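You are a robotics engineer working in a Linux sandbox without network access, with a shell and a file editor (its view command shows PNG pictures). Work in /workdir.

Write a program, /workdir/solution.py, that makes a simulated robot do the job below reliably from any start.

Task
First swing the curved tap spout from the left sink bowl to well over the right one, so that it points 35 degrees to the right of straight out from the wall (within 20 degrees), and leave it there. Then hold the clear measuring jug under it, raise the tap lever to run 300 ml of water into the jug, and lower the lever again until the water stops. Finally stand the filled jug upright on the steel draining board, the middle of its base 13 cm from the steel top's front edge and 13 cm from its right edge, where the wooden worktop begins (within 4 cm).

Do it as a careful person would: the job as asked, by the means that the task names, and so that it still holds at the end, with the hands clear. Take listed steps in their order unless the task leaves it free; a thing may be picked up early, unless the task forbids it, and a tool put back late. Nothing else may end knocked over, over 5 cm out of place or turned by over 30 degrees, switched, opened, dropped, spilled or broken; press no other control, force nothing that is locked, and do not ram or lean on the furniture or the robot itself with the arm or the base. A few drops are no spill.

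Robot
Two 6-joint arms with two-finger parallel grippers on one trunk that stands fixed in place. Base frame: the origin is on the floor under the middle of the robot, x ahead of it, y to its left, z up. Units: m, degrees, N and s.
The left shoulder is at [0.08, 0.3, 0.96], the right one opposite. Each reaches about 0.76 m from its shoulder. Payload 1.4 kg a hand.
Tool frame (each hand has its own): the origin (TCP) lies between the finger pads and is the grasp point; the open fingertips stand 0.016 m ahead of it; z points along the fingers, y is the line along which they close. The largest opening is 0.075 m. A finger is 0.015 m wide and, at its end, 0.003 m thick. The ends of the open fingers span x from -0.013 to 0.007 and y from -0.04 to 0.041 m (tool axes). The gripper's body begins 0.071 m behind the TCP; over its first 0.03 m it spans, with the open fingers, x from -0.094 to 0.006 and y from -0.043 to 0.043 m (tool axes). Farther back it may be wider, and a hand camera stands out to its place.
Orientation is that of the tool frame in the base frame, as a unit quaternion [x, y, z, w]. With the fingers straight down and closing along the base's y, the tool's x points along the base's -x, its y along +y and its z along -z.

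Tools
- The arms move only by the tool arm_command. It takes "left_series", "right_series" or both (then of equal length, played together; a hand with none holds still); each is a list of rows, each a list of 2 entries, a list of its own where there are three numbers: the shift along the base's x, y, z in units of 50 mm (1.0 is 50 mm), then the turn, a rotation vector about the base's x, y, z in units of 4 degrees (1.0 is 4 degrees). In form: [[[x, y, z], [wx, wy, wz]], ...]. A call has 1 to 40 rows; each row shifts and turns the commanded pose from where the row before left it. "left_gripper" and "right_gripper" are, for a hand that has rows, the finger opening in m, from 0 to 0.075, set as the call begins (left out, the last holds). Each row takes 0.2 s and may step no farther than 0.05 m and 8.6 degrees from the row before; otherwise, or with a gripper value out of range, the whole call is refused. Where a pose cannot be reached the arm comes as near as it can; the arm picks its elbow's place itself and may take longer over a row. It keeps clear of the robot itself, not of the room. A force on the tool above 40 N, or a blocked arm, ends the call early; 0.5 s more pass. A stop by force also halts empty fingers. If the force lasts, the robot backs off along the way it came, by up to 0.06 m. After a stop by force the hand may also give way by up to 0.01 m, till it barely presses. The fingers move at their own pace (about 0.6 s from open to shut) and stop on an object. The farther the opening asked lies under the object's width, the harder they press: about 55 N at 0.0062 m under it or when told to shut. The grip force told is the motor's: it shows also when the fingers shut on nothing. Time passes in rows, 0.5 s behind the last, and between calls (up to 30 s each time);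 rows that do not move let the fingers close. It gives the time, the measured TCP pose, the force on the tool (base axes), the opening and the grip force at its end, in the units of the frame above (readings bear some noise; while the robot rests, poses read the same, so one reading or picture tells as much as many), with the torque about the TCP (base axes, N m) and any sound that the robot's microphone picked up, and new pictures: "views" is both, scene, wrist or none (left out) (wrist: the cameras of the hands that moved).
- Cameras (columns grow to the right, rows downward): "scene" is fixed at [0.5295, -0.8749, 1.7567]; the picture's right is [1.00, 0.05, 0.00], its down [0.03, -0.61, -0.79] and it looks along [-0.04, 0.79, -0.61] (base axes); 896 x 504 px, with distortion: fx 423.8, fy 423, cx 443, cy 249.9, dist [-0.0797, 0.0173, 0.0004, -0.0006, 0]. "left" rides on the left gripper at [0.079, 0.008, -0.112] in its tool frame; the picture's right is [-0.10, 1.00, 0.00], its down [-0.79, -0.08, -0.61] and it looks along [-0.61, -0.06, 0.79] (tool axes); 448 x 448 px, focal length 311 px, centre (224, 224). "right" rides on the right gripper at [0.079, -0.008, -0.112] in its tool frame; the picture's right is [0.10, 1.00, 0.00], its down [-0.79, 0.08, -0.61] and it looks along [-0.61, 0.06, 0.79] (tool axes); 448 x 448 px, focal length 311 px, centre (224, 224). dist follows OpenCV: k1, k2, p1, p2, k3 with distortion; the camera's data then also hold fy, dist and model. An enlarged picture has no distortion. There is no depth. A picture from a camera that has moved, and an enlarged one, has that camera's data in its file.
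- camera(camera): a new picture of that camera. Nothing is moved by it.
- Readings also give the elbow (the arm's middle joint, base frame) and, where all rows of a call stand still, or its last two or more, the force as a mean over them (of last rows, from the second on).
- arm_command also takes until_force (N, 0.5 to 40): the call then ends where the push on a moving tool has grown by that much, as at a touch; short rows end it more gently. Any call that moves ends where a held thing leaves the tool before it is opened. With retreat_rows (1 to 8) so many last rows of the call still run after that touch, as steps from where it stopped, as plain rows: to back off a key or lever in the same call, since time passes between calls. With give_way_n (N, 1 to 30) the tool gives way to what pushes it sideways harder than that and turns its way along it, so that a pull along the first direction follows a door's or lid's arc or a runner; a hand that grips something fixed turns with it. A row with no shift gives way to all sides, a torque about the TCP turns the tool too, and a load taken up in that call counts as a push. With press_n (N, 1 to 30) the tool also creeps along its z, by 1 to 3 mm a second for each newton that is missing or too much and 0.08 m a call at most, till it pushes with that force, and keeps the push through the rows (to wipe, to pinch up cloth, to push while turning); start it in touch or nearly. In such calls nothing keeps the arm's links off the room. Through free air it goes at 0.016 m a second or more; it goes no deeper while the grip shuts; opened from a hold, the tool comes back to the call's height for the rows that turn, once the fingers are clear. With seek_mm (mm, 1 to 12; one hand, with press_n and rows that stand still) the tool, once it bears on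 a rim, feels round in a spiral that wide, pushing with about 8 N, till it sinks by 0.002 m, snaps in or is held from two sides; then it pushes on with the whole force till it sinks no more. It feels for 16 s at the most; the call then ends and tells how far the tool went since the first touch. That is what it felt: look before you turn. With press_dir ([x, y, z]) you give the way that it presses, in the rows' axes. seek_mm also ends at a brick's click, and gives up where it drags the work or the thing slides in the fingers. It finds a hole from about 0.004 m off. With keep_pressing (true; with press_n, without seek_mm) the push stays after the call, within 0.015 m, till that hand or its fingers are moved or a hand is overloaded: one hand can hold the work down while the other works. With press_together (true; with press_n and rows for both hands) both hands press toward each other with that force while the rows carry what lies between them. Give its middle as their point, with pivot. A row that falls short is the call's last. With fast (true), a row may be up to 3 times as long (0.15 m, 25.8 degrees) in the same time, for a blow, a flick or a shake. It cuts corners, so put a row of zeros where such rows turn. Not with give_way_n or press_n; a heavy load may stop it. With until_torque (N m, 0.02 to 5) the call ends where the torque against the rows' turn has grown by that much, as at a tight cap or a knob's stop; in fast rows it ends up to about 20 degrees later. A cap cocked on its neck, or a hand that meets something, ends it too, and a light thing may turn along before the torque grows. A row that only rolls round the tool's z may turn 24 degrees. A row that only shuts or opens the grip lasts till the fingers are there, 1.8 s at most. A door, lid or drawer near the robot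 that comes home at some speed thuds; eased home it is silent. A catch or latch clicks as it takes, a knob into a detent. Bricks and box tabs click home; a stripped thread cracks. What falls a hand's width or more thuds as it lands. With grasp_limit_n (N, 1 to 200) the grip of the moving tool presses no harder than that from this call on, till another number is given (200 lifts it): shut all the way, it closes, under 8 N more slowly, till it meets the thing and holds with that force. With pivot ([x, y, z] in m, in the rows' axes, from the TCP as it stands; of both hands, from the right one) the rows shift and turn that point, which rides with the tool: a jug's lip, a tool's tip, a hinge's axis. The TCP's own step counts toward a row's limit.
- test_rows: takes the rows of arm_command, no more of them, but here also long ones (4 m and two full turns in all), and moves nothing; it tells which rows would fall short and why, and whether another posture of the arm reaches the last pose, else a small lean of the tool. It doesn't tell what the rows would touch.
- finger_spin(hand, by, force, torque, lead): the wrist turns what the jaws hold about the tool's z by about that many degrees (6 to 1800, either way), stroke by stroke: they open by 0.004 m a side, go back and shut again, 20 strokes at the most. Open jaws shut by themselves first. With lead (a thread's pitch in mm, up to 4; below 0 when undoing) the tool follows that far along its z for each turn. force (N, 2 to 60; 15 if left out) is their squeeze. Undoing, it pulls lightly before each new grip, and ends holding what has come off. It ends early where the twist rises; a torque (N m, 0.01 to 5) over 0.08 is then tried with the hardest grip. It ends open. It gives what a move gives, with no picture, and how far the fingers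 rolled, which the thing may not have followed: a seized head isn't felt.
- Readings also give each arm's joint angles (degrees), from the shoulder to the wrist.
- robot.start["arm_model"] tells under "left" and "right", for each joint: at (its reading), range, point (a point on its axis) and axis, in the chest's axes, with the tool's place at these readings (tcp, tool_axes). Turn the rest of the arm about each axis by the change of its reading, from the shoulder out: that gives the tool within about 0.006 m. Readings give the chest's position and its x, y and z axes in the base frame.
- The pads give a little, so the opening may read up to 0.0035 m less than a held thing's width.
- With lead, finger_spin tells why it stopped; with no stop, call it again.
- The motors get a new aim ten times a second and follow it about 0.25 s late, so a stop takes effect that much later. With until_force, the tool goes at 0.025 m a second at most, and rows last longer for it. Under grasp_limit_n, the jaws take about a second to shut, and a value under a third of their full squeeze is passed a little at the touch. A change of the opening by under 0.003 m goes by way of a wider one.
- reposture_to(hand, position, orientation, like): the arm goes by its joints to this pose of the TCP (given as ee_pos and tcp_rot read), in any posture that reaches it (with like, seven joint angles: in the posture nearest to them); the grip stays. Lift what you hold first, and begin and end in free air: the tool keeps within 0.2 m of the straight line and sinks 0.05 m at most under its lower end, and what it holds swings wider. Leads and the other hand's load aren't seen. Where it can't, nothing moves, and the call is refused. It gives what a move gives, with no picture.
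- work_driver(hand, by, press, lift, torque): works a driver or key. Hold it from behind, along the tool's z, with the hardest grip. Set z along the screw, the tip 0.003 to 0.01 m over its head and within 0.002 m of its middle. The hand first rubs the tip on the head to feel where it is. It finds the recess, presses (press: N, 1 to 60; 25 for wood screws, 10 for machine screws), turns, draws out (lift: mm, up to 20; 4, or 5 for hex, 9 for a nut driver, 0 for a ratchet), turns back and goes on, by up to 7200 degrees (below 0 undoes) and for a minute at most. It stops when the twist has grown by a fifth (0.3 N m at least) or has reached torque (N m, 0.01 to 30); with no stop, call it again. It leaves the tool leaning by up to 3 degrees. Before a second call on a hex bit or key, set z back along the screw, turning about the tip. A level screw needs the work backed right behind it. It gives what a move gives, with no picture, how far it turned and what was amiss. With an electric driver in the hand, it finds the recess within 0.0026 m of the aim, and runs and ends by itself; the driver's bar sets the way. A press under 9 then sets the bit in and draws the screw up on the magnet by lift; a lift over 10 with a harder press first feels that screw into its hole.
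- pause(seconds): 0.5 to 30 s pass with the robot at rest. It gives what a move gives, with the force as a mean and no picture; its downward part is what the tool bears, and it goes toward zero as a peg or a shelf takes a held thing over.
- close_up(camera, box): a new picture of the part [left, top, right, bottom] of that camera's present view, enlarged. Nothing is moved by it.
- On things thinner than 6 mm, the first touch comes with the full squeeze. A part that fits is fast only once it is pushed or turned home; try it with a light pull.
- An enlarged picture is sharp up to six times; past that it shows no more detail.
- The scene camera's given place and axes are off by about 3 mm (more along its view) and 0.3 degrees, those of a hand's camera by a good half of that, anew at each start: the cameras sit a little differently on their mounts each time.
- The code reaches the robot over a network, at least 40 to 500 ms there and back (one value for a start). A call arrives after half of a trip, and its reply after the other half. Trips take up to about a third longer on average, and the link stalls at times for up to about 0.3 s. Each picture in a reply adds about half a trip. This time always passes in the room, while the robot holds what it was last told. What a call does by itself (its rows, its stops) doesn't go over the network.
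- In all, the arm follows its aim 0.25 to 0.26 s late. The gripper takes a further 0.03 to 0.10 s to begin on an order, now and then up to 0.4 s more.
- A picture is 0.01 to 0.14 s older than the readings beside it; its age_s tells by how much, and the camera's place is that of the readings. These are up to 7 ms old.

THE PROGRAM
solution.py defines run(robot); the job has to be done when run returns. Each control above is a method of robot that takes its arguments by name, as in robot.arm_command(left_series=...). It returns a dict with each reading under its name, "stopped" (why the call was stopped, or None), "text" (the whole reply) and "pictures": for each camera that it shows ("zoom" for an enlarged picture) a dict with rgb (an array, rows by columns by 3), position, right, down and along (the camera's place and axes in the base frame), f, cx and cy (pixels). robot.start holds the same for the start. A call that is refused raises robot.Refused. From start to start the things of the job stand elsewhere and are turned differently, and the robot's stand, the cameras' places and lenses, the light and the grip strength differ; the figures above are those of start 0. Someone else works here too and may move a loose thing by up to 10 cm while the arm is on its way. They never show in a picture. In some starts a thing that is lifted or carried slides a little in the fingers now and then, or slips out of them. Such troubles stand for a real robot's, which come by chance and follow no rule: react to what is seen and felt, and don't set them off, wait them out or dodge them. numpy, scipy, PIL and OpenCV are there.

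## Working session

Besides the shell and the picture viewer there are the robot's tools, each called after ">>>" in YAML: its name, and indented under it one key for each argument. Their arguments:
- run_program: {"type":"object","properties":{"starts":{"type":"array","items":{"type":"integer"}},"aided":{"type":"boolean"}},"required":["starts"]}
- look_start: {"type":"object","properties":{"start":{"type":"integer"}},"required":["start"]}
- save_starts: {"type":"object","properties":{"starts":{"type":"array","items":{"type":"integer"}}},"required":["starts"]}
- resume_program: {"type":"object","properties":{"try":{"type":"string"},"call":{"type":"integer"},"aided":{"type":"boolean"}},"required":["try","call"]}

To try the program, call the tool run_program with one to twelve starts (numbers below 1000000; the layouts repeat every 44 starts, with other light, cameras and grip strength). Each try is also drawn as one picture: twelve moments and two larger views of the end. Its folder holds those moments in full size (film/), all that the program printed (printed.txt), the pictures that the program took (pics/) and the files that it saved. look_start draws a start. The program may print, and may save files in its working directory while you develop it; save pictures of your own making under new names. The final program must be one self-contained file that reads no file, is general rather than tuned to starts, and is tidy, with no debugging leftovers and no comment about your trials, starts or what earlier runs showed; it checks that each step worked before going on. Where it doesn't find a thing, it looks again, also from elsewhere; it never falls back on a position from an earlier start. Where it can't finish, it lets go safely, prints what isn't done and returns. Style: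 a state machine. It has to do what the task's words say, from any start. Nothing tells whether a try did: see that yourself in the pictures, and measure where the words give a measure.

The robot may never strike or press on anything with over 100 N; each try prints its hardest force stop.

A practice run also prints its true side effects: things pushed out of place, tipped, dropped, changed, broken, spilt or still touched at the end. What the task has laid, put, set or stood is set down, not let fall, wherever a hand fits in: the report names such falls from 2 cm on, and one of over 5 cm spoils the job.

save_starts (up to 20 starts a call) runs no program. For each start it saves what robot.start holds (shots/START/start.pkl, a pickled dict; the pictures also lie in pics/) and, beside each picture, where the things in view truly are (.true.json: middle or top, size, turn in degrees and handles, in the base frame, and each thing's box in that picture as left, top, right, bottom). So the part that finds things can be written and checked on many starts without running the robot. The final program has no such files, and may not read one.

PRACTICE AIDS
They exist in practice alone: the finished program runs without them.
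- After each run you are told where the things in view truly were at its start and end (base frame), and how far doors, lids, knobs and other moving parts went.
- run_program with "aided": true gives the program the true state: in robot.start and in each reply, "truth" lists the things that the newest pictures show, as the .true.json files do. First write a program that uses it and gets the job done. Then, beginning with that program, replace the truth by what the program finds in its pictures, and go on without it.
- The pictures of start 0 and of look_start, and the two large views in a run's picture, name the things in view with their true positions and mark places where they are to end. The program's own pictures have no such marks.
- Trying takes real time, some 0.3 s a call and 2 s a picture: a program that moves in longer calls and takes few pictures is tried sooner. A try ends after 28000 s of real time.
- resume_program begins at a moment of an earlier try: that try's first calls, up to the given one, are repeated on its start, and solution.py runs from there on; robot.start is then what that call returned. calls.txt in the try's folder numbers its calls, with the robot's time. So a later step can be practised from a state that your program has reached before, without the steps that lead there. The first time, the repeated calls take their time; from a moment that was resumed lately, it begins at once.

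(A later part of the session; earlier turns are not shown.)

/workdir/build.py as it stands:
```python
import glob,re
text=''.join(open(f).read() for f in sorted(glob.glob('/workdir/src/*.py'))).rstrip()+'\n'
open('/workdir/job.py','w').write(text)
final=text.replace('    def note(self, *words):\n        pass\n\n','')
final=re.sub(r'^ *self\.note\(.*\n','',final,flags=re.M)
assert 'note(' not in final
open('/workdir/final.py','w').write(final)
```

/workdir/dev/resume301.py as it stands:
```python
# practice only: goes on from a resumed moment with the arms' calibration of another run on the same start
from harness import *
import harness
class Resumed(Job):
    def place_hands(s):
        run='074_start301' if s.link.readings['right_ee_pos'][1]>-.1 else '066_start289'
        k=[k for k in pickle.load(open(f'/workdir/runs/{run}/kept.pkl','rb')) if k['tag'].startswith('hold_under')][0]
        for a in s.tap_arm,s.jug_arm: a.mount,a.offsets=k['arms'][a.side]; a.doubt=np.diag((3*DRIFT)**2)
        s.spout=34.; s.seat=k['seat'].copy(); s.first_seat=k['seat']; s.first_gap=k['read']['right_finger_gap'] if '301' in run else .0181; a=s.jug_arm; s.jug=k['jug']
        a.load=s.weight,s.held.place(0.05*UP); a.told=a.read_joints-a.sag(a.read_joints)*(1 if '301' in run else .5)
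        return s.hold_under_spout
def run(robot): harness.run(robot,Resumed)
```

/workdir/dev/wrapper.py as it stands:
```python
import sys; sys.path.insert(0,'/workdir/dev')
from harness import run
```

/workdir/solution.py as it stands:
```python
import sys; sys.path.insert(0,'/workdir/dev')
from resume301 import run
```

```bash
cd /workdir && head -24 runs/075_start301/log.txt | grep -v "> look" | cut -c1-170
```

```text
#1 locate_sink camera TRUE jug [-0.265 -0.172] yaw -130.0 tilt 46 foot 0.862 spout 33.3 lever 0.0 mixer knob 0.0
     > sink 0.34 [ 0.784  0.224 -0.003]
#2 hold_under_spout/see_held_jug/look/view camera TRUE jug [-0.265 -0.172] yaw -130.0 tilt 46 foot 0.862 spout 33.3 lever 0.0 mixer knob 0.0
     > seat 0.12 [-13.9  -0.2  -7.7  -3.  -45.    9.3]
#3 stand_jug/see_held_jug/look/view camera TRUE jug [-0.265 -0.171] yaw -130.0 tilt 46 foot 0.862 spout 33.3 lever 0.0 mixer knob 0.0
     > seat 0.13 [-12.3  -0.2  -9.7  -3.8 -44.2   8.8]
#4 t=148.6 stand_jug/carry/sweep r at=[-0.292 -0.486  1.089] err=[  1   3 -23] dq=[ 0.5  0.7  4.8 -0.5] F=[2.7, 2.1, -0.2] gap=0.0206  
#5 stand_jug/see_held_jug/look/view camera TRUE jug [-0.228 -0.498] yaw 163.0 tilt 21 foot 0.941 spout 33.3 lever 0.0 mixer knob 0.0
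     > seat 0.29 [-15.3   0.   -6.7  -3.2 -45.4   9.2]
#6 t=153.6 stand_jug/carry/glide r at=[-0.293 -0.488  1.051] err=[ -1   1 -17] dq=[-0.8  0.4  6.3 -0. ] F=[1.4, 0.9, 0.8] gap=0.0206  
#7 t=156.7 set_down/glide r at=[-0.291 -0.488  1.032] err=[0 1 2] dq=[-1.  -0.5  2.5 -0.5] F=[0.3, -0.5, 2.7] gap=0.0206  
#8 t=158.5 set_down/set_grip r at=[-0.291 -0.488  1.029] err=[ 1  1 -1] dq=[-0.8 -0.4  2.8 -0.5] F=[-0.2, 0.4, 1.1] gap=0.0211  
#9 t=167.0 set_down/glide r at=[-0.322 -0.479  0.988] err=[ 5 -1  3] dq=[ 0.6 -0.4 -1.4 -0.6] F=[2.9, 2.0, -0.3] gap=0.0213  
#10 t=168.8 let_go/set_grip r at=[-0.328 -0.478  0.98 ] err=[ 0  0 -5] dq=[ 0.5 -0.6  2.   0.7] F=[0.2, -0.1, 1.2] gap=0.0749  
#11 t=173.8 let_go/glide r at=[-0.357 -0.461  1.053] err=[-1 -1 -9] dq=[0.4 0.9 0.  1.1] F=[-4.2, -2.3, -4.6] gap=0.0749  
#12 t=176.0 inspect_jug/swing r at=[-0.4   -0.509  1.118] err=[  2   1 -13] dq=[ 1.4  0.8  0.2 -0.1] F=[-0.4, 1.2, -3.2] gap=0.0749  
#13 inspect_jug/see_jug/look/view camera TRUE jug [-0.232 -0.504] yaw 162.0 tilt 0 foot 0.897 spout 33.3 lever 0.0 mixer knob 0.0
#14 inspect_jug/see_jug/view close_up TRUE jug [-0.232 -0.504] yaw 162.0 tilt 0 foot 0.897 spout 33.3 lever 0.0 mixer knob 0.0
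     > see jug 0.22 [-0.23  -0.503  0.897] 163
#15 t=179.7 take_jug/swing r at=[-0.349 -0.47   1.07 ] err=[-5 -2  9] dq=[-1.5 -0.1  0.6  0.2] F=[-1.9, -0.8, -0.8] gap=0.0749  
```

```bash
cd /workdir; awk 'length>120' final.py
```

```text
(no output)
```

>>> resume_program:
  try: "062_start289"
  call: 65
  aided: true

```text
start 289: the program ran to its end; ended at 296 s after 75 calls; force stops 0; side effects: none; picture: runs/076_start289/film.png
truly, at the start (base frame, m): tap spout middle [0.753, 0.164, 1.173], turned to -45.0 degrees (shut 35.0, open -45.0); measuring jug middle [0.417, -0.443, 0.969], turned -11.0 degrees; steel draining board top [0.515, -0.37, 0.897], turned -90.0 degrees; power button middle [0.331, -0.564, 0.79], slid to -0.0 (shut 0.0, open 0.002)
truly, at the end (base frame, m): tap spout middle [0.748, 0.097, 1.173], turned to 35.9 degrees (shut 35.0, open -45.0); measuring jug middle [0.419, -0.411, 0.969], turned 140.0 degrees; steel draining board top [0.515, -0.37, 0.897], turned -90.0 degrees
truly, parts that move: tap spout turns from 35 (shut) to -45 (open) degrees: -45 at the start, -45 to 35.9 on the way, 35.9 at the end; power button slides from 0 (shut) to 2 (open) mm: -0 at the start, -0 to -0 on the way, -0 at the end; tap lever turns from 0 (shut) to 32 (open) degrees: 0 at the start, 0 to 19 on the way, -0 at the end; tap mixer knob turns from 0 (shut) to 60 (open) degrees: 0 at the start, -1.9 to 0 on the way, -1.7 at the end
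Done. Water seen in the jug: 300 ml.
```

```bash
cd /workdir && head -22 runs/076_start289/log.txt | grep -v "> look" | cut -c1-190 | tail -13; sed 's/from harness/from weak/' dev/wrapper.py > solution.py
```

```text
#4 t=137.6 stand_jug/carry/glide r at=[-0.227 -0.513  1.126] err=[  3   1 -11] dq=[ 0.2 -0.2  2.8 -0.7] F=[-3.5, 1.0, -1.3] gap=0.0214  
#5 stand_jug/see_held_jug/look/view camera TRUE jug [-0.201 -0.526] yaw 150.0 tilt 42 foot 0.911 spout 35.9 lever 0.0 mixer knob 0.0
     > seat 0.25 [  5.5  -0.2 -18.9   0.2 -84.1   0.7]
#6 t=140.4 stand_jug/carry/glide r at=[-0.225 -0.512  1.126] err=[ 5  1 -6] dq=[ 0.3 -0.8  2.4 -0.1] F=[-1.8, -0.3, 0.2] gap=0.0214  
#7 t=141.4 stand_jug/carry/settle r at=[-0.227 -0.515  1.117] err=[ 5  0 -3] dq=[ 0.2 -1.   2.2 -0. ] F=[2.1, 1.9, 0.4] gap=0.0214  
#8 t=143.9 set_down/glide r at=[-0.224 -0.513  1.094] err=[3 1 3] dq=[-0.1 -1.   1.3 -0.1] F=[0.9, -0.5, 0.9] gap=0.0214  
#9 t=145.7 set_down/set_grip r at=[-0.224 -0.513  1.094] err=[3 1 3] dq=[-0.  -0.9  1.1 -0.1] F=[-0.4, -0.6, 0.7] gap=0.0218  
#10 t=154.4 set_down/glide r at=[-0.309 -0.465  1.043] err=[ 4 -1  8] dq=[ 0.1 -0.2 -2.1 -0.7] F=[-1.5, -0.4, -1.4] gap=0.0217  
#11 t=156.2 set_down/glide r at=[-0.317 -0.46   1.04 ] err=[ 6 -2 12] dq=[-0.1 -0.3 -2.6 -0.9] F=[0.3, -1.0, -0.3] gap=0.0217  
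#12 t=157.8 let_go/set_grip r at=[-0.32  -0.459  1.035] err=[ 2 -1  7] dq=[-0.1 -0.3 -1.1 -1. ] F=[-0.2, -1.7, -1.7] gap=0.075  
#13 t=162.4 let_go/glide r at=[-0.341 -0.441  1.069] err=[1 1 7] dq=[-0.7 -0.2 -0.3 -0.7] F=[-5.1, 0.1, -4.8] gap=0.075  
#14 t=164.4 inspect_jug/swing r at=[-0.393 -0.478  1.132] err=[4 2 2] dq=[ 0.5 -0.7 -0.3 -0.1] F=[-0.1, 1.6, -4.5] gap=0.075  
#15 inspect_jug/see_jug/look/view camera TRUE jug [-0.226 -0.516] yaw 148.0 tilt 0 foot 0.897 spout 35.9 lever 0.0 mixer knob 0.0
```

>>> run_program:
  starts: [2,7,3,8]
  aided: true

```text
start 2: the program ran to its end; ended at 294 s after 133 calls; force stops 0; side effects: none; picture: runs/077_start2/film.png
truly, at the start (base frame, m): tap spout middle [0.753, 0.114, 1.173], turned to -45.0 degrees (shut 35.0, open -45.0); measuring jug middle [0.528, -0.5, 0.969], turned 136.0 degrees; steel draining board top [0.515, -0.42, 0.897], turned -90.0 degrees; power button middle [0.331, -0.614, 0.79], slid to -0.0 (shut 0.0, open 0.002)
truly, at the end (base frame, m): tap spout middle [0.747, 0.048, 1.173], turned to 34.7 degrees (shut 35.0, open -45.0); measuring jug middle [0.423, -0.46, 0.969], turned 134.0 degrees; steel draining board top [0.515, -0.42, 0.897], turned -90.0 degrees
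truly, parts that move: tap spout turns from 35 (shut) to -45 (open) degrees: -45 at the start, -45 to 34.7 on the way, 34.7 at the end; power button slides from 0 (shut) to 2 (open) mm: -0 at the start, -0 to -0 on the way, -0 at the end; tap lever turns from 0 (shut) to 32 (open) degrees: 0 at the start, 0 to 19.4 on the way, -0 at the end; tap mixer knob turns from 0 (shut) to 60 (open) degrees: 0 at the start, -2.2 to 0.4 on the way, -1.7 at the end
fault ('fill', 90)
Done. Water seen in the jug: 293 ml.

start 7: the program ran to its end; ended at 297 s after 140 calls; force stops 0; side effects: none; picture: runs/077_start7/film.png
truly, at the start (base frame, m): tap spout middle [0.753, 0.164, 1.173], turned to -45.0 degrees (shut 35.0, open -45.0); measuring jug middle [0.455, -0.401, 0.969], turned -150.0 degrees; steel draining board top [0.515, -0.37, 0.897], turned -90.0 degrees; power button middle [0.331, -0.564, 0.79], slid to -0.0 (shut 0.0, open 0.002)
truly, at the end (base frame, m): tap spout middle [0.748, 0.098, 1.173], turned to 35.0 degrees (shut 35.0, open -45.0); measuring jug middle [0.425, -0.412, 0.969], turned 141.0 degrees; steel draining board top [0.515, -0.37, 0.897], turned -90.0 degrees
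truly, parts that move: tap spout turns from 35 (shut) to -45 (open) degrees: -45 at the start, -45 to 35 on the way, 35 at the end; power button slides from 0 (shut) to 2 (open) mm: -0 at the start, -0 to -0 on the way, -0 at the end; tap lever turns from 0 (shut) to 32 (open) degrees: 0 at the start, 0 to 18.7 on the way, -0 at the end; tap mixer knob turns from 0 (shut) to 60 (open) degrees: 0 at the start, -3.4 to 0 on the way, -3.4 at the end
fault ('fill', 200)
Done. Water seen in the jug: 295 ml.

start 3: the program ran to its end; ended at 274 s after 119 calls; force stops 0; side effects: none; picture: runs/077_start3/film.png
truly, at the start (base frame, m): tap spout middle [0.753, 0.114, 1.173], turned to -45.0 degrees (shut 35.0, open -45.0); measuring jug middle [0.505, -0.46, 0.969], turned 50.0 degrees; steel draining board top [0.515, -0.42, 0.897], turned -90.0 degrees; power button middle [0.331, -0.614, 0.79], slid to -0.0 (shut 0.0, open 0.002)
truly, at the end (base frame, m): tap spout middle [0.748, 0.047, 1.173], turned to 35.7 degrees (shut 35.0, open -45.0); measuring jug middle [0.42, -0.463, 0.969], turned 134.0 degrees; steel draining board top [0.515, -0.42, 0.897], turned -90.0 degrees
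truly, parts that move: tap spout turns from 35 (shut) to -45 (open) degrees: -45 at the start, -45 to 35.7 on the way, 35.7 at the end; power button slides from 0 (shut) to 2 (open) mm: -0 at the start, -0 to -0 on the way, -0 at the end; tap lever turns from 0 (shut) to 32 (open) degrees: 0 at the start, 0 to 18.7 on the way, -0 at the end; tap mixer knob turns from 0 (shut) to 60 (open) degrees: 0 at the start, -1.3 to 0.1 on the way, -0.7 at the end
fault ('stand', 0)
Done. Water seen in the jug: 302 ml.

start 8: the program ran to its end; ended at 201 s after 106 calls; force stops 0; side effects: none; picture: runs/077_start8/film.png
truly, at the start (base frame, m): tap spout middle [0.753, 0.164, 1.173], turned to -45.0 degrees (shut 35.0, open -45.0); measuring jug middle [0.478, -0.263, 0.969], turned 174.0 degrees; steel draining board top [0.515, -0.37, 0.897], turned -90.0 degrees; power button middle [0.331, -0.564, 0.79], slid to -0.0 (shut 0.0, open 0.002)
truly, at the end (base frame, m): tap spout middle [0.747, 0.099, 1.173], turned to 34.0 degrees (shut 35.0, open -45.0); measuring jug middle [0.42, -0.413, 0.969], turned 139.0 degrees; steel draining board top [0.515, -0.37, 0.897], turned -90.0 degrees
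truly, parts that move: tap spout turns from 35 (shut) to -45 (open) degrees: -45 at the start, -45 to 34 on the way, 34 at the end; power button slides from 0 (shut) to 2 (open) mm: -0 at the start, -0 to -0 on the way, -0 at the end; tap lever turns from 0 (shut) to 32 (open) degrees: 0 at the start, 0 to 18.9 on the way, -0 at the end; tap mixer knob turns from 0 (shut) to 60 (open) degrees: 0 at the start, -1.3 to 0 on the way, -1.3 at the end
fault ('carried', 0)
Done. Water seen in the jug: 300 ml.
```

```bash
cd /workdir && python3 build.py && awk 'length>120' final.py; cp final.py solution.py; cp final.py dev/final_078.py; wc -l solution.py; python3 -c "import ast;ast.parse(open('solution.py').read())"; head -60 solution.py
```

```text
1365 solution.py
"""Swings the spout over the right bowl, runs 300 ml into the measuring jug and stands it on the draining board."""
from collections import Counter, namedtuple
from itertools import pairwise, product

import cv2
import numpy as np
from scipy.ndimage import gaussian_filter1d, maximum_filter1d
from scipy.spatial.transform import Rotation

# ---------------------------------------------------------------- geometry (m, degrees)

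UP = np.array([0.0, 0.0, 1.0])


class Pose(namedtuple("Pose", "p R")):
    """A place p and axes R (as columns)."""

    def __matmul__(self, other):
        return Pose(self.p + self.R @ other.p, self.R @ other.R)

    def inverse(self):
        return Pose(-self.R.T @ self.p, self.R.T)

    def place(self, points):
        return np.asarray(points) @ self.R.T + self.p

    def shifted(self, shift):
        return Pose(self.p + shift, self.R)

    def turned(self, rotation_vector, about):
        turn = rotation(rotation_vector)
        return Pose(about + turn @ (self.p - about), turn @ self.R)

    def towards(self, other, part):
        return Pose(self.p + part * (other.p - self.p), rotation(part * turn_between(self, other)) @ self.R)


def rotation(vector):
    return Rotation.from_rotvec(np.radians(vector)).as_matrix()


def turn_between(a, b):
    return np.degrees(Rotation.from_matrix(b.R @ a.R.T).as_rotvec())


def heading(azimuth):
    return np.array([np.cos(np.radians(azimuth)), np.sin(np.radians(azimuth)), 0.0])


def azimuth_of(vector):
    return np.degrees(np.arctan2(vector[1], vector[0]))


def wrap(angle):
    return (angle + 180) % 360 - 180


def upright(position, azimuth):
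    return Pose(np.asarray(position, float), rotation(azimuth * UP))
```

>>> run_program:
  starts: [302,303,304,305,306,307,308,309,310,311,312]

```text
start 302: the program ran to its end; ended at 187 s after 77 calls; force stops 0; side effects: none; picture: runs/078_start302/film.png
truly, at the start (base frame, m): tap spout middle [0.753, 0.164, 1.173], turned to -45.0 degrees (shut 35.0, open -45.0); measuring jug middle [0.4, -0.42, 0.969], turned -173.0 degrees; steel draining board top [0.515, -0.37, 0.897], turned -90.0 degrees; power button middle [0.331, -0.564, 0.79], slid to -0.0 (shut 0.0, open 0.002)
truly, at the end (base frame, m): tap spout middle [0.748, 0.098, 1.173], turned to 35.1 degrees (shut 35.0, open -45.0); measuring jug middle [0.422, -0.411, 0.969], turned 140.0 degrees; steel draining board top [0.515, -0.37, 0.897], turned -90.0 degrees
truly, parts that move: tap spout turns from 35 (shut) to -45 (open) degrees: -45 at the start, -45 to 35.1 on the way, 35.1 at the end; power button slides from 0 (shut) to 2 (open) mm: -0 at the start, -0 to -0 on the way, -0 at the end; tap lever turns from 0 (shut) to 32 (open) degrees: 0 at the start, 0 to 19.3 on the way, -0 at the end; tap mixer knob turns from 0 (shut) to 60 (open) degrees: 0 at the start, -1.3 to 0 on the way, -1 at the end
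Done. Water seen in the jug: 299 ml.

start 303: the program ran to its end; ended at 208 s after 96 calls; force stops 0; side effects: none; picture: runs/078_start303/film.png
truly, at the start (base frame, m): tap spout middle [0.753, 0.364, 1.173], turned to -45.0 degrees (shut 35.0, open -45.0); measuring jug middle [0.44, -0.108, 0.969], turned 102.0 degrees; steel draining board top [0.515, -0.17, 0.897], turned -90.0 degrees; power button middle [0.331, -0.363, 0.79], slid to -0.0 (shut 0.0, open 0.002)
truly, at the end (base frame, m): tap spout middle [0.748, 0.298, 1.173], turned to 34.9 degrees (shut 35.0, open -45.0); measuring jug middle [0.422, -0.221, 0.969], turned 170.0 degrees; tap lever middle [0.791, 0.387, 1.007], turned to -0.0 degrees (shut 0.0, open 32.0)
truly, parts that move: tap spout turns from 35 (shut) to -45 (open) degrees: -45 at the start, -45 to 34.9 on the way, 34.9 at the end; power button slides from 0 (shut) to 2 (open) mm: -0 at the start, -0 to -0 on the way, -0 at the end; tap lever turns from 0 (shut) to 32 (open) degrees: 0 at the start, 0 to 18.3 on the way, -0 at the end; tap mixer knob turns from 0 (shut) to 60 (open) degrees: 0 at the start, -0.9 to 0.1 on the way, -0.9 at the end
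Done. Water seen in the jug: 310 ml.

start 304: the program ran to its end; ended at 250 s after 120 calls; force stops 0; side effects: none; picture: runs/078_start304/film.png
truly, at the start (base frame, m): tap spout middle [0.753, 0.114, 1.173], turned to -45.0 degrees (shut 35.0, open -45.0); measuring jug middle [0.585, -0.328, 0.969], turned 90.0 degrees; steel draining board top [0.515, -0.42, 0.897], turned -90.0 degrees; power button middle [0.331, -0.614, 0.79], slid to -0.0 (shut 0.0, open 0.002)
truly, at the end (base frame, m): tap spout middle [0.747, 0.049, 1.173], turned to 33.6 degrees (shut 35.0, open -45.0); measuring jug middle [0.419, -0.456, 0.969], turned 134.0 degrees; steel draining board top [0.515, -0.42, 0.897], turned -90.0 degrees
truly, parts that move: tap spout turns from 35 (shut) to -45 (open) degrees: -45 at the start, -45 to 33.6 on the way, 33.6 at the end; power button slides from 0 (shut) to 2 (open) mm: -0 at the start, -0 to -0 on the way, -0 at the end; tap lever turns from 0 (shut) to 32 (open) degrees: 0 at the start, 0 to 18.8 on the way, -0 at the end; tap mixer knob turns from 0 (shut) to 60 (open) degrees: 0 at the start, -1.8 to 0 on the way, -1.7 at the end
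Done. Water seen in the jug: 294 ml.

start 305: the program ran to its end; ended at 238 s after 96 calls; force stops 0; side effects: none; picture: runs/078_start305/film.png
truly, at the start (base frame, m): tap spout middle [0.753, 0.364, 1.173], turned to -45.0 degrees (shut 35.0, open -45.0); measuring jug middle [0.575, -0.168, 0.969], turned 141.0 degrees; steel draining board top [0.515, -0.17, 0.897], turned -90.0 degrees; power button middle [0.331, -0.363, 0.79], slid to -0.0 (shut 0.0, open 0.002); tumbler middle [0.52, -0.61, 0.946], turned -90.0 degrees
truly, at the end (base frame, m): tap spout middle [0.747, 0.299, 1.173], turned to 33.7 degrees (shut 35.0, open -45.0); measuring jug middle [0.421, -0.221, 0.969], turned 170.0 degrees; tap lever middle [0.79, 0.387, 1.007], turned to -0.0 degrees (shut 0.0, open 32.0)
truly, parts that move: tap spout turns from 35 (shut) to -45 (open) degrees: -45 at the start, -45 to 33.7 on the way, 33.7 at the end; power button slides from 0 (shut) to 2 (open) mm: -0 at the start, -0 to -0 on the way, -0 at the end; tap lever turns from 0 (shut) to 32 (open) degrees: 0 at the start, 0 to 18.6 on the way, -0 at the end; tap mixer knob turns from 0 (shut) to 60 (open) degrees: 0 at the start, -0.5 to 0.4 on the way, -0.2 at the end
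Done. Water seen in the jug: 305 ml.

start 306: the program ran to its end; ended at 232 s after 107 calls; force stops 0; side effects: none; picture: runs/078_start306/film.png
truly, at the start (base frame, m): tap spout middle [0.753, 0.114, 1.173], turned to -45.0 degrees (shut 35.0, open -45.0); measuring jug middle [0.446, -0.357, 0.969], turned 17.0 degrees; steel draining board top [0.515, -0.42, 0.897], turned -90.0 degrees; power button middle [0.331, -0.614, 0.79], slid to -0.0 (shut 0.0, open 0.002); tap mixer knob middle [0.79, 0.143, 0.96], turned to 0.0 degrees (shut 0.0, open 60.0); tap lever middle [0.79, 0.137, 1.007], turned to 0.0 degrees (shut 0.0, open 32.0); wire drying rack middle [0.675, 0.603, 0.907], turned -90.0 degrees
truly, at the end (base frame, m): tap spout middle [0.746, 0.049, 1.173], turned to 32.8 degrees (shut 35.0, open -45.0); measuring jug middle [0.427, -0.46, 0.969], turned 134.0 degrees; steel draining board top [0.515, -0.42, 0.897], turned -90.0 degrees
truly, parts that move: tap spout turns from 35 (shut) to -45 (open) degrees: -45 at the start, -45 to 32.8 on the way, 32.8 at the end; power button slides from 0 (shut) to 2 (open) mm: -0 at the start, -0 to -0 on the way, -0 at the end; tap mixer knob turns from 0 (shut) to 60 (open) degrees: 0 at the start, -1.7 to 0 on the way, -1.6 at the end; tap lever turns from 0 (shut) to 32 (open) degrees: 0 at the start, 0 to 18.2 on the way, -0 at the end
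Done. Water seen in the jug: 298 ml.

start 307: the program ran to its end; ended at 14 s after 6 calls; force stops 0; side effects: none; picture: runs/078_start307/film.png
truly, at the start (base frame, m): tap spout middle [0.753, -0.136, 1.173], turned to -45.0 degrees (shut 35.0, open -45.0); measuring jug middle [0.573, -0.588, 0.969], turned -174.0 degrees; steel draining board top [0.515, -0.67, 0.897], turned -90.0 degrees; sink plug middle [0.52, 0.59, 0.915], turned -90.0 degrees; tap mixer knob middle [0.79, -0.107, 0.96], turned to 0.0 degrees (shut 0.0, open 60.0); tap lever middle [0.79, -0.113, 1.007], turned to 0.0 degrees (shut 0.0, open 32.0); dish soap bottle middle [0.863, -0.236, 0.987], turned -43.0 degrees; sponge cloth middle [0.797, -0.571, 0.899]; bottle cap middle [0.863, -0.236, 1.07], turned -43.0 degrees; right sink door middle [0.344, -0.445, 0.503], turned to 0.0 degrees (shut 0.0, open 105.0); dish soap bottle middle [0.895, -0.176, 0.984], turned -52.0 degrees; scouring sponge middle [0.857, -0.547, 0.924]
truly, at the end (base frame, m): tap spout middle [0.753, -0.136, 1.173], turned to -45.0 degrees (shut 35.0, open -45.0); measuring jug middle [0.573, -0.588, 0.969], turned -174.0 degrees; steel draining board top [0.515, -0.67, 0.897], turned -90.0 degrees; wire drying rack middle [0.675, 0.353, 0.907], turned -90.0 degrees
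truly, parts that move: tap spout turns from 35 (shut) to -45 (open) degrees: -45 at the start, -45 to -45 on the way, -45 at the end; tap mixer knob turns from 0 (shut) to 60 (open) degrees: 0 at the start, 0 to 0 on the way, 0 at the end; tap lever turns from 0 (shut) to 32 (open) degrees: 0 at the start, 0 to 0 on the way, 0 at the end; right sink door turns from 0 (shut) to 105 (open) degrees: 0 at the start, 0 to 0 on the way, 0 at the end
Can't go on: the lever is far out of the free hand's reach.
Not done: swinging the spout over the right bowl; running 300 ml into the jug; standing the jug at its place on the board. Water seen in the jug: 0 ml.

start 308: the program ran to its end; ended at 230 s after 95 calls; force stops 0; side effects: none; picture: runs/078_start308/film.png
truly, at the start (base frame, m): tap spout middle [0.753, 0.264, 1.173], turned to -45.0 degrees (shut 35.0, open -45.0); measuring jug middle [0.559, -0.337, 0.969], turned -93.0 degrees; steel draining board top [0.515, -0.27, 0.897], turned -90.0 degrees; power button middle [0.331, -0.463, 0.79], slid to -0.0 (shut 0.0, open 0.002); tumbler middle [0.52, -0.71, 0.946], turned -90.0 degrees
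truly, at the end (base frame, m): tap spout middle [0.747, 0.198, 1.173], turned to 34.7 degrees (shut 35.0, open -45.0); measuring jug middle [0.422, -0.315, 0.969], turned 155.0 degrees; steel draining board top [0.515, -0.27, 0.897], turned -90.0 degrees; tap lever middle [0.791, 0.287, 1.007], turned to -0.0 degrees (shut 0.0, open 32.0)
truly, parts that move: tap spout turns from 35 (shut) to -45 (open) degrees: -45 at the start, -45 to 34.7 on the way, 34.7 at the end; power button slides from 0 (shut) to 2 (open) mm: -0 at the start, -0 to -0 on the way, -0 at the end; tap lever turns from 0 (shut) to 32 (open) degrees: 0 at the start, 0 to 18.9 on the way, -0 at the end; tap mixer knob turns from 0 (shut) to 60 (open) degrees: 0 at the start, -1.5 to 0 on the way, -1.4 at the end
Done. Water seen in the jug: 293 ml.

start 309: the program ran to its end; ended at 212 s after 88 calls; force stops 0; side effects: none; picture: runs/078_start309/film.png
truly, at the start (base frame, m): tap spout middle [0.753, 0.364, 1.173], turned to -45.0 degrees (shut 35.0, open -45.0); measuring jug middle [0.469, -0.202, 0.969], turned 77.0 degrees; steel draining board top [0.515, -0.17, 0.897], turned -90.0 degrees; power button middle [0.331, -0.363, 0.79], slid to -0.0 (shut 0.0, open 0.002); tumbler middle [0.52, -0.61, 0.946], turned -90.0 degrees; mug middle [0.48, -0.77, 0.947], turned 150.0 degrees
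truly, at the end (base frame, m): tap spout middle [0.748, 0.298, 1.173], turned to 35.0 degrees (shut 35.0, open -45.0); measuring jug middle [0.42, -0.218, 0.969], turned 170.0 degrees; steel draining board top [0.515, -0.17, 0.897], turned -90.0 degrees; tap lever middle [0.79, 0.387, 1.007], turned to 0.0 degrees (shut 0.0, open 32.0)
truly, parts that move: tap spout turns from 35 (shut) to -45 (open) degrees: -45 at the start, -45 to 35 on the way, 35 at the end; power button slides from 0 (shut) to 2 (open) mm: -0 at the start, -0 to -0 on the way, -0 at the end; tap lever turns from 0 (shut) to 32 (open) degrees: 0 at the start, 0 to 0 on the way, 0 at the end; tap mixer knob turns from 0 (shut) to 60 (open) degrees: 0 at the start, 0 to 0 on the way, 0 at the end
Can't go on: the fingertips don't get round the lever.
Not done: running 300 ml into the jug; standing the jug at its place on the board. Water seen in the jug: 0 ml.

start 310: the program ran to its end; ended at 177 s after 78 calls; force stops 0; side effects: none; picture: runs/078_start310/film.png
truly, at the start (base frame, m): tap spout middle [0.753, 0.114, 1.173], turned to -45.0 degrees (shut 35.0, open -45.0); measuring jug middle [0.528, -0.5, 0.969], turned 136.0 degrees; steel draining board top [0.515, -0.42, 0.897], turned -90.0 degrees; power button middle [0.331, -0.614, 0.79], slid to -0.0 (shut 0.0, open 0.002)
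truly, at the end (base frame, m): tap spout middle [0.747, 0.049, 1.173], turned to 34.0 degrees (shut 35.0, open -45.0); measuring jug middle [0.423, -0.458, 0.969], turned 134.0 degrees; steel draining board top [0.515, -0.42, 0.897], turned -90.0 degrees
truly, parts that move: tap spout turns from 35 (shut) to -45 (open) degrees: -45 at the start, -45 to 34 on the way, 34 at the end; power button slides from 0 (shut) to 2 (open) mm: -0 at the start, -0 to -0 on the way, -0 at the end; tap lever turns from 0 (shut) to 32 (open) degrees: 0 at the start, 0 to 18.9 on the way, -0 at the end; tap mixer knob turns from 0 (shut) to 60 (open) degrees: 0 at the start, -2.2 to 0 on the way, -1.9 at the end
Done. Water seen in the jug: 296 ml.

start 311: the program ran to its end; ended at 202 s after 92 calls; force stops 0; side effects: none; picture: runs/078_start311/film.png
truly, at the start (base frame, m): tap spout middle [0.753, 0.114, 1.173], turned to -45.0 degrees (shut 35.0, open -45.0); measuring jug middle [0.505, -0.46, 0.969], turned 50.0 degrees; steel draining board top [0.515, -0.42, 0.897], turned -90.0 degrees; power button middle [0.331, -0.614, 0.79], slid to -0.0 (shut 0.0, open 0.002)
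truly, at the end (base frame, m): tap spout middle [0.748, 0.047, 1.173], turned to 36.0 degrees (shut 35.0, open -45.0); measuring jug middle [0.422, -0.461, 0.969], turned 134.0 degrees; steel draining board top [0.515, -0.42, 0.897], turned -90.0 degrees
truly, parts that move: tap spout turns from 35 (shut) to -45 (open) degrees: -45 at the start, -45 to 36 on the way, 36 at the end; power button slides from 0 (shut) to 2 (open) mm: -0 at the start, -0 to -0 on the way, -0 at the end; tap lever turns from 0 (shut) to 32 (open) degrees: 0 at the start, 0 to 18.7 on the way, -0 at the end; tap mixer knob turns from 0 (shut) to 60 (open) degrees: 0 at the start, -1 to 0 on the way, -0.9 at the end
Done. Water seen in the jug: 295 ml.

start 312: the program ran to its end; ended at 205 s after 92 calls; force stops 0; side effects: none; picture: runs/078_start312/film.png
truly, at the start (base frame, m): tap spout middle [0.753, 0.114, 1.173], turned to -45.0 degrees (shut 35.0, open -45.0); measuring jug middle [0.41, -0.476, 0.969], turned -124.0 degrees; steel draining board top [0.515, -0.42, 0.897], turned -90.0 degrees; power button middle [0.331, -0.614, 0.79], slid to -0.0 (shut 0.0, open 0.002)
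truly, at the end (base frame, m): tap spout middle [0.747, 0.049, 1.173], turned to 33.3 degrees (shut 35.0, open -45.0); measuring jug middle [0.424, -0.461, 0.969], turned 134.0 degrees; steel draining board top [0.515, -0.42, 0.897], turned -90.0 degrees
truly, parts that move: tap spout turns from 35 (shut) to -45 (open) degrees: -45 at the start, -45 to 33.3 on the way, 33.3 at the end; power button slides from 0 (shut) to 2 (open) mm: -0 at the start, -0 to -0 on the way, -0 at the end; tap lever turns from 0 (shut) to 32 (open) degrees: 0 at the start, 0 to 18.7 on the way, -0 at the end; tap mixer knob turns from 0 (shut) to 60 (open) degrees: 0 at the start, -1.7 to 0 on the way, -1.4 at the end
Done. Water seen in the jug: 295 ml.
```

>>> run_program:
  starts: [313,314,315,316,317,318,319,320,321,322,323]

```text
start 313: the program ran to its end; ended at 173 s after 77 calls; force stops 0; side effects: none; picture: runs/079_start313/film.png
truly, at the start (base frame, m): tap spout middle [0.753, 0.114, 1.173], turned to -45.0 degrees (shut 35.0, open -45.0); measuring jug middle [0.44, -0.419, 0.969], turned 137.0 degrees; steel draining board top [0.515, -0.42, 0.897], turned -90.0 degrees; power button middle [0.331, -0.614, 0.79], slid to -0.0 (shut 0.0, open 0.002)
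truly, at the end (base frame, m): tap spout middle [0.748, 0.048, 1.173], turned to 35.1 degrees (shut 35.0, open -45.0); measuring jug middle [0.422, -0.462, 0.969], turned 134.0 degrees; steel draining board top [0.515, -0.42, 0.897], turned -90.0 degrees
truly, parts that move: tap spout turns from 35 (shut) to -45 (open) degrees: -45 at the start, -45 to 35.1 on the way, 35.1 at the end; power button slides from 0 (shut) to 2 (open) mm: -0 at the start, -0 to -0 on the way, -0 at the end; tap lever turns from 0 (shut) to 32 (open) degrees: 0 at the start, 0 to 18.9 on the way, -0 at the end; tap mixer knob turns from 0 (shut) to 60 (open) degrees: 0 at the start, -0.5 to 0 on the way, -0.5 at the end
Done. Water seen in the jug: 302 ml.

start 314: the program ran to its end; ended at 180 s after 87 calls; force stops 0; side effects: none; picture: runs/079_start314/film.png
truly, at the start (base frame, m): tap spout middle [0.753, 0.164, 1.173], turned to -45.0 degrees (shut 35.0, open -45.0); measuring jug middle [0.531, -0.336, 0.969], turned -167.0 degrees; steel draining board top [0.515, -0.37, 0.897], turned -90.0 degrees; power button middle [0.331, -0.564, 0.79], slid to -0.0 (shut 0.0, open 0.002); tap mixer knob middle [0.79, 0.193, 0.96], turned to 0.0 degrees (shut 0.0, open 60.0); tap lever middle [0.79, 0.187, 1.007], turned to 0.0 degrees (shut 0.0, open 32.0); wire drying rack middle [0.675, 0.653, 0.907], turned -90.0 degrees; left sink door middle [0.344, 0.416, 0.503], turned to 0.0 degrees (shut 0.0, open 105.0); dish soap bottle middle [0.895, 0.124, 0.984], turned -52.0 degrees; dish soap bottle middle [0.863, 0.064, 0.987], turned -43.0 degrees
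truly, at the end (base frame, m): tap spout middle [0.747, 0.098, 1.173], turned to 34.7 degrees (shut 35.0, open -45.0); measuring jug middle [0.425, -0.413, 0.969], turned 140.0 degrees; steel draining board top [0.515, -0.37, 0.897], turned -90.0 degrees
truly, parts that move: tap spout turns from 35 (shut) to -45 (open) degrees: -45 at the start, -45 to 34.7 on the way, 34.7 at the end; power button slides from 0 (shut) to 2 (open) mm: -0 at the start, -0 to -0 on the way, -0 at the end; tap mixer knob turns from 0 (shut) to 60 (open) degrees: 0 at the start, -2.2 to 0 on the way, -2.2 at the end; tap lever turns from 0 (shut) to 32 (open) degrees: 0 at the start, 0 to 18.5 on the way, -0 at the end; left sink door turns from 0 (shut) to 105 (open) degrees: 0 at the start, 0 to 0 on the way, 0 at the end
Done. Water seen in the jug: 295 ml.

start 315: the program ran to its end; ended at 171 s after 77 calls; force stops 0; side effects: none; picture: runs/079_start315/film.png
truly, at the start (base frame, m): tap spout middle [0.753, 0.164, 1.173], turned to -45.0 degrees (shut 35.0, open -45.0); measuring jug middle [0.455, -0.401, 0.969], turned -150.0 degrees; steel draining board top [0.515, -0.37, 0.897], turned -90.0 degrees; power button middle [0.331, -0.564, 0.79], slid to -0.0 (shut 0.0, open 0.002)
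truly, at the end (base frame, m): tap spout middle [0.747, 0.099, 1.173], turned to 32.9 degrees (shut 35.0, open -45.0); measuring jug middle [0.425, -0.411, 0.969], turned 140.0 degrees; steel draining board top [0.515, -0.37, 0.897], turned -90.0 degrees
truly, parts that move: tap spout turns from 35 (shut) to -45 (open) degrees: -45 at the start, -45 to 32.9 on the way, 32.9 at the end; power button slides from 0 (shut) to 2 (open) mm: -0 at the start, -0 to -0 on the way, -0 at the end; tap lever turns from 0 (shut) to 32 (open) degrees: 0 at the start, 0 to 19 on the way, -0 at the end; tap mixer knob turns from 0 (shut) to 60 (open) degrees: 0 at the start, -1.7 to 0 on the way, -1.6 at the end
Done. Water seen in the jug: 299 ml.

start 316: the program ran to its end; ended at 250 s after 102 calls; force stops 0; side effects: none; picture: runs/079_start316/film.png
truly, at the start (base frame, m): tap spout middle [0.753, 0.164, 1.173], turned to -45.0 degrees (shut 35.0, open -45.0); measuring jug middle [0.478, -0.263, 0.969], turned 174.0 degrees; steel draining board top [0.515, -0.37, 0.897], turned -90.0 degrees; power button middle [0.331, -0.564, 0.79], slid to -0.0 (shut 0.0, open 0.002)
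truly, at the end (base frame, m): tap spout middle [0.747, 0.098, 1.173], turned to 34.1 degrees (shut 35.0, open -45.0); measuring jug middle [0.42, -0.41, 0.969], turned 140.0 degrees; steel draining board top [0.515, -0.37, 0.897], turned -90.0 degrees
truly, parts that move: tap spout turns from 35 (shut) to -45 (open) degrees: -45 at the start, -45 to 34.1 on the way, 34.1 at the end; power button slides from 0 (shut) to 2 (open) mm: -0 at the start, -0 to -0 on the way, -0 at the end; tap lever turns from 0 (shut) to 32 (open) degrees: 0 at the start, 0 to 18 on the way, -0 at the end; tap mixer knob turns from 0 (shut) to 60 (open) degrees: 0 at the start, -2.1 to 0 on the way, -1.4 at the end
Done. Water seen in the jug: 297 ml.

start 317: the program ran to its end; ended at 237 s after 105 calls; force stops 0; side effects: none; picture: runs/079_start317/film.png
truly, at the start (base frame, m): tap spout middle [0.753, 0.164, 1.173], turned to -45.0 degrees (shut 35.0, open -45.0); measuring jug middle [0.449, -0.376, 0.969], turned 36.0 degrees; steel draining board top [0.515, -0.37, 0.897], turned -90.0 degrees; power button middle [0.331, -0.564, 0.79], slid to -0.0 (shut 0.0, open 0.002)
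truly, at the end (base frame, m): tap spout middle [0.747, 0.099, 1.173], turned to 34.0 degrees (shut 35.0, open -45.0); measuring jug middle [0.423, -0.411, 0.969], turned 140.0 degrees; steel draining board top [0.515, -0.37, 0.897], turned -90.0 degrees
truly, parts that move: tap spout turns from 35 (shut) to -45 (open) degrees: -45 at the start, -45 to 34 on the way, 34 at the end; power button slides from 0 (shut) to 2 (open) mm: -0 at the start, -0 to -0 on the way, -0 at the end; tap lever turns from 0 (shut) to 32 (open) degrees: 0 at the start, 0 to 18.8 on the way, -0 at the end; tap mixer knob turns from 0 (shut) to 60 (open) degrees: 0 at the start, -1.4 to 0 on the way, -1.2 at the end
Done. Water seen in the jug: 296 ml.

start 318: the program ran to its end; ended at 227 s after 106 calls; force stops 0; side effects: none; picture: runs/079_start318/film.png
truly, at the start (base frame, m): tap spout middle [0.753, 0.164, 1.173], turned to -45.0 degrees (shut 35.0, open -45.0); measuring jug middle [0.488, -0.409, 0.969], turned -4.0 degrees; steel draining board top [0.515, -0.37, 0.897], turned -90.0 degrees; power button middle [0.331, -0.564, 0.79], slid to -0.0 (shut 0.0, open 0.002)
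truly, at the end (base frame, m): tap spout middle [0.747, 0.099, 1.173], turned to 32.9 degrees (shut 35.0, open -45.0); measuring jug middle [0.422, -0.41, 0.969], turned 140.0 degrees; steel draining board top [0.515, -0.37, 0.897], turned -90.0 degrees
truly, parts that move: tap spout turns from 35 (shut) to -45 (open) degrees: -45 at the start, -45 to 32.9 on the way, 32.9 at the end; power button slides from 0 (shut) to 2 (open) mm: -0 at the start, -0 to -0 on the way, -0 at the end; tap lever turns from 0 (shut) to 32 (open) degrees: 0 at the start, 0 to 18.8 on the way, -0 at the end; tap mixer knob turns from 0 (shut) to 60 (open) degrees: 0 at the start, -1.4 to 0 on the way, -1.4 at the end
Done. Water seen in the jug: 295 ml.

start 319: the program ran to its end; ended at 228 s after 100 calls; force stops 0; side effects: none; picture: runs/079_start319/film.png
truly, at the start (base frame, m): tap spout middle [0.753, 0.164, 1.173], turned to -45.0 degrees (shut 35.0, open -45.0); measuring jug middle [0.57, -0.323, 0.969], turned 83.0 degrees; steel draining board top [0.515, -0.37, 0.897], turned -90.0 degrees; power button middle [0.331, -0.564, 0.79], slid to -0.0 (shut 0.0, open 0.002)
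truly, at the end (base frame, m): tap spout middle [0.747, 0.099, 1.173], turned to 33.8 degrees (shut 35.0, open -45.0); measuring jug middle [0.423, -0.412, 0.969], turned 140.0 degrees; steel draining board top [0.515, -0.37, 0.897], turned -90.0 degrees
truly, parts that move: tap spout turns from 35 (shut) to -45 (open) degrees: -45 at the start, -45 to 33.8 on the way, 33.8 at the end; power button slides from 0 (shut) to 2 (open) mm: -0 at the start, -0 to -0 on the way, -0 at the end; tap lever turns from 0 (shut) to 32 (open) degrees: 0 at the start, 0 to 18.8 on the way, -0 at the end; tap mixer knob turns from 0 (shut) to 60 (open) degrees: 0 at the start, -1.4 to 0 on the way, -1.3 at the end
Done. Water seen in the jug: 302 ml.

start 320: the program ran to its end; ended at 215 s after 94 calls; force stops 0; side effects: none; picture: runs/079_start320/film.png
truly, at the start (base frame, m): tap spout middle [0.753, 0.364, 1.173], turned to -45.0 degrees (shut 35.0, open -45.0); measuring jug middle [0.378, -0.171, 0.971], turned 99.0 degrees; steel draining board top [0.515, -0.17, 0.897], turned -90.0 degrees; power button middle [0.331, -0.363, 0.79], slid to -0.0 (shut 0.0, open 0.002); tumbler middle [0.52, -0.61, 0.946], turned -90.0 degrees
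truly, at the end (base frame, m): tap spout middle [0.747, 0.299, 1.173], turned to 33.5 degrees (shut 35.0, open -45.0); measuring jug middle [0.423, -0.222, 0.969], turned 170.0 degrees; tap lever middle [0.791, 0.387, 1.007], turned to -0.0 degrees (shut 0.0, open 32.0)
truly, parts that move: tap spout turns from 35 (shut) to -45 (open) degrees: -45 at the start, -45 to 33.5 on the way, 33.5 at the end; power button slides from 0 (shut) to 2 (open) mm: -0 at the start, -0 to -0 on the way, -0 at the end; tap lever turns from 0 (shut) to 32 (open) degrees: 0 at the start, 0 to 19.1 on the way, -0 at the end; tap mixer knob turns from 0 (shut) to 60 (open) degrees: 0 at the start, -1.1 to 0.1 on the way, -1.1 at the end
Done. Water seen in the jug: 302 ml.

start 321: the program ran to its end; ended at 227 s after 95 calls; force stops 0; side effects: none; picture: runs/079_start321/film.png
truly, at the start (base frame, m): tap spout middle [0.753, 0.164, 1.173], turned to -45.0 degrees (shut 35.0, open -45.0); measuring jug middle [0.476, -0.41, 0.969], turned 67.0 degrees; steel draining board top [0.515, -0.37, 0.897], turned -90.0 degrees; power button middle [0.331, -0.564, 0.79], slid to -0.0 (shut 0.0, open 0.002)
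truly, at the end (base frame, m): tap spout middle [0.748, 0.097, 1.173], turned to 36.0 degrees (shut 35.0, open -45.0); measuring jug middle [0.42, -0.409, 0.969], turned 140.0 degrees; steel draining board top [0.515, -0.37, 0.897], turned -90.0 degrees
truly, parts that move: tap spout turns from 35 (shut) to -45 (open) degrees: -45 at the start, -45 to 36 on the way, 36 at the end; power button slides from 0 (shut) to 2 (open) mm: -0 at the start, -0 to -0 on the way, -0 at the end; tap lever turns from 0 (shut) to 32 (open) degrees: 0 at the start, 0 to 18.2 on the way, -0 at the end; tap mixer knob turns from 0 (shut) to 60 (open) degrees: 0 at the start, -1 to 0 on the way, -0.7 at the end
Done. Water seen in the jug: 294 ml.

start 322: the program ran to its end; ended at 184 s after 80 calls; force stops 0; side effects: none; picture: runs/079_start322/film.png
truly, at the start (base frame, m): tap spout middle [0.753, 0.164, 1.173], turned to -45.0 degrees (shut 35.0, open -45.0); measuring jug middle [0.579, -0.37, 0.969], turned 144.0 degrees; steel draining board top [0.515, -0.37, 0.897], turned -90.0 degrees; power button middle [0.331, -0.564, 0.79], slid to -0.0 (shut 0.0, open 0.002)
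truly, at the end (base frame, m): tap spout middle [0.747, 0.098, 1.173], turned to 34.4 degrees (shut 35.0, open -45.0); measuring jug middle [0.423, -0.409, 0.969], turned 141.0 degrees; steel draining board top [0.515, -0.37, 0.897], turned -90.0 degrees
truly, parts that move: tap spout turns from 35 (shut) to -45 (open) degrees: -45 at the start, -45 to 34.4 on the way, 34.4 at the end; power button slides from 0 (shut) to 2 (open) mm: -0 at the start, -0 to -0 on the way, -0 at the end; tap lever turns from 0 (shut) to 32 (open) degrees: 0 at the start, 0 to 18.9 on the way, -0 at the end; tap mixer knob turns from 0 (shut) to 60 (open) degrees: 0 at the start, -1.4 to 0 on the way, -1.4 at the end
Done. Water seen in the jug: 303 ml.

start 323: the program ran to its end; ended at 203 s after 93 calls; force stops 0; side effects: none; picture: runs/079_start323/film.png
truly, at the start (base frame, m): tap spout middle [0.753, 0.364, 1.173], turned to -45.0 degrees (shut 35.0, open -45.0); measuring jug middle [0.403, -0.216, 0.969], turned -110.0 degrees; steel draining board top [0.515, -0.17, 0.897], turned -90.0 degrees; power button middle [0.331, -0.363, 0.79], slid to -0.0 (shut 0.0, open 0.002); tumbler middle [0.52, -0.61, 0.946], turned -90.0 degrees; mug middle [0.48, -0.77, 0.947], turned 150.0 degrees
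truly, at the end (base frame, m): tap spout middle [0.748, 0.298, 1.173], turned to 35.0 degrees (shut 35.0, open -45.0); measuring jug middle [0.424, -0.215, 0.969], turned 171.0 degrees; steel draining board top [0.515, -0.17, 0.897], turned -90.0 degrees; power button middle [0.331, -0.363, 0.79], slid to -0.0 (shut 0.0, open 0.002); tap lever middle [0.791, 0.387, 1.007], turned to -0.0 degrees (shut 0.0, open 32.0)
truly, parts that move: tap spout turns from 35 (shut) to -45 (open) degrees: -45 at the start, -45 to 35 on the way, 35 at the end; power button slides from 0 (shut) to 2 (open) mm: -0 at the start, -0 to -0 on the way, -0 at the end; tap lever turns from 0 (shut) to 32 (open) degrees: 0 at the start, 0 to 18.8 on the way, -0 at the end; tap mixer knob turns from 0 (shut) to 60 (open) degrees: 0 at the start, -1.5 to 0 on the way, -1.5 at the end; start button slides from 0 (shut) to 2 (open) mm: -0 at the start, -0 to -0 on the way, -0 at the end
Done. Water seen in the jug: 300 ml.
```

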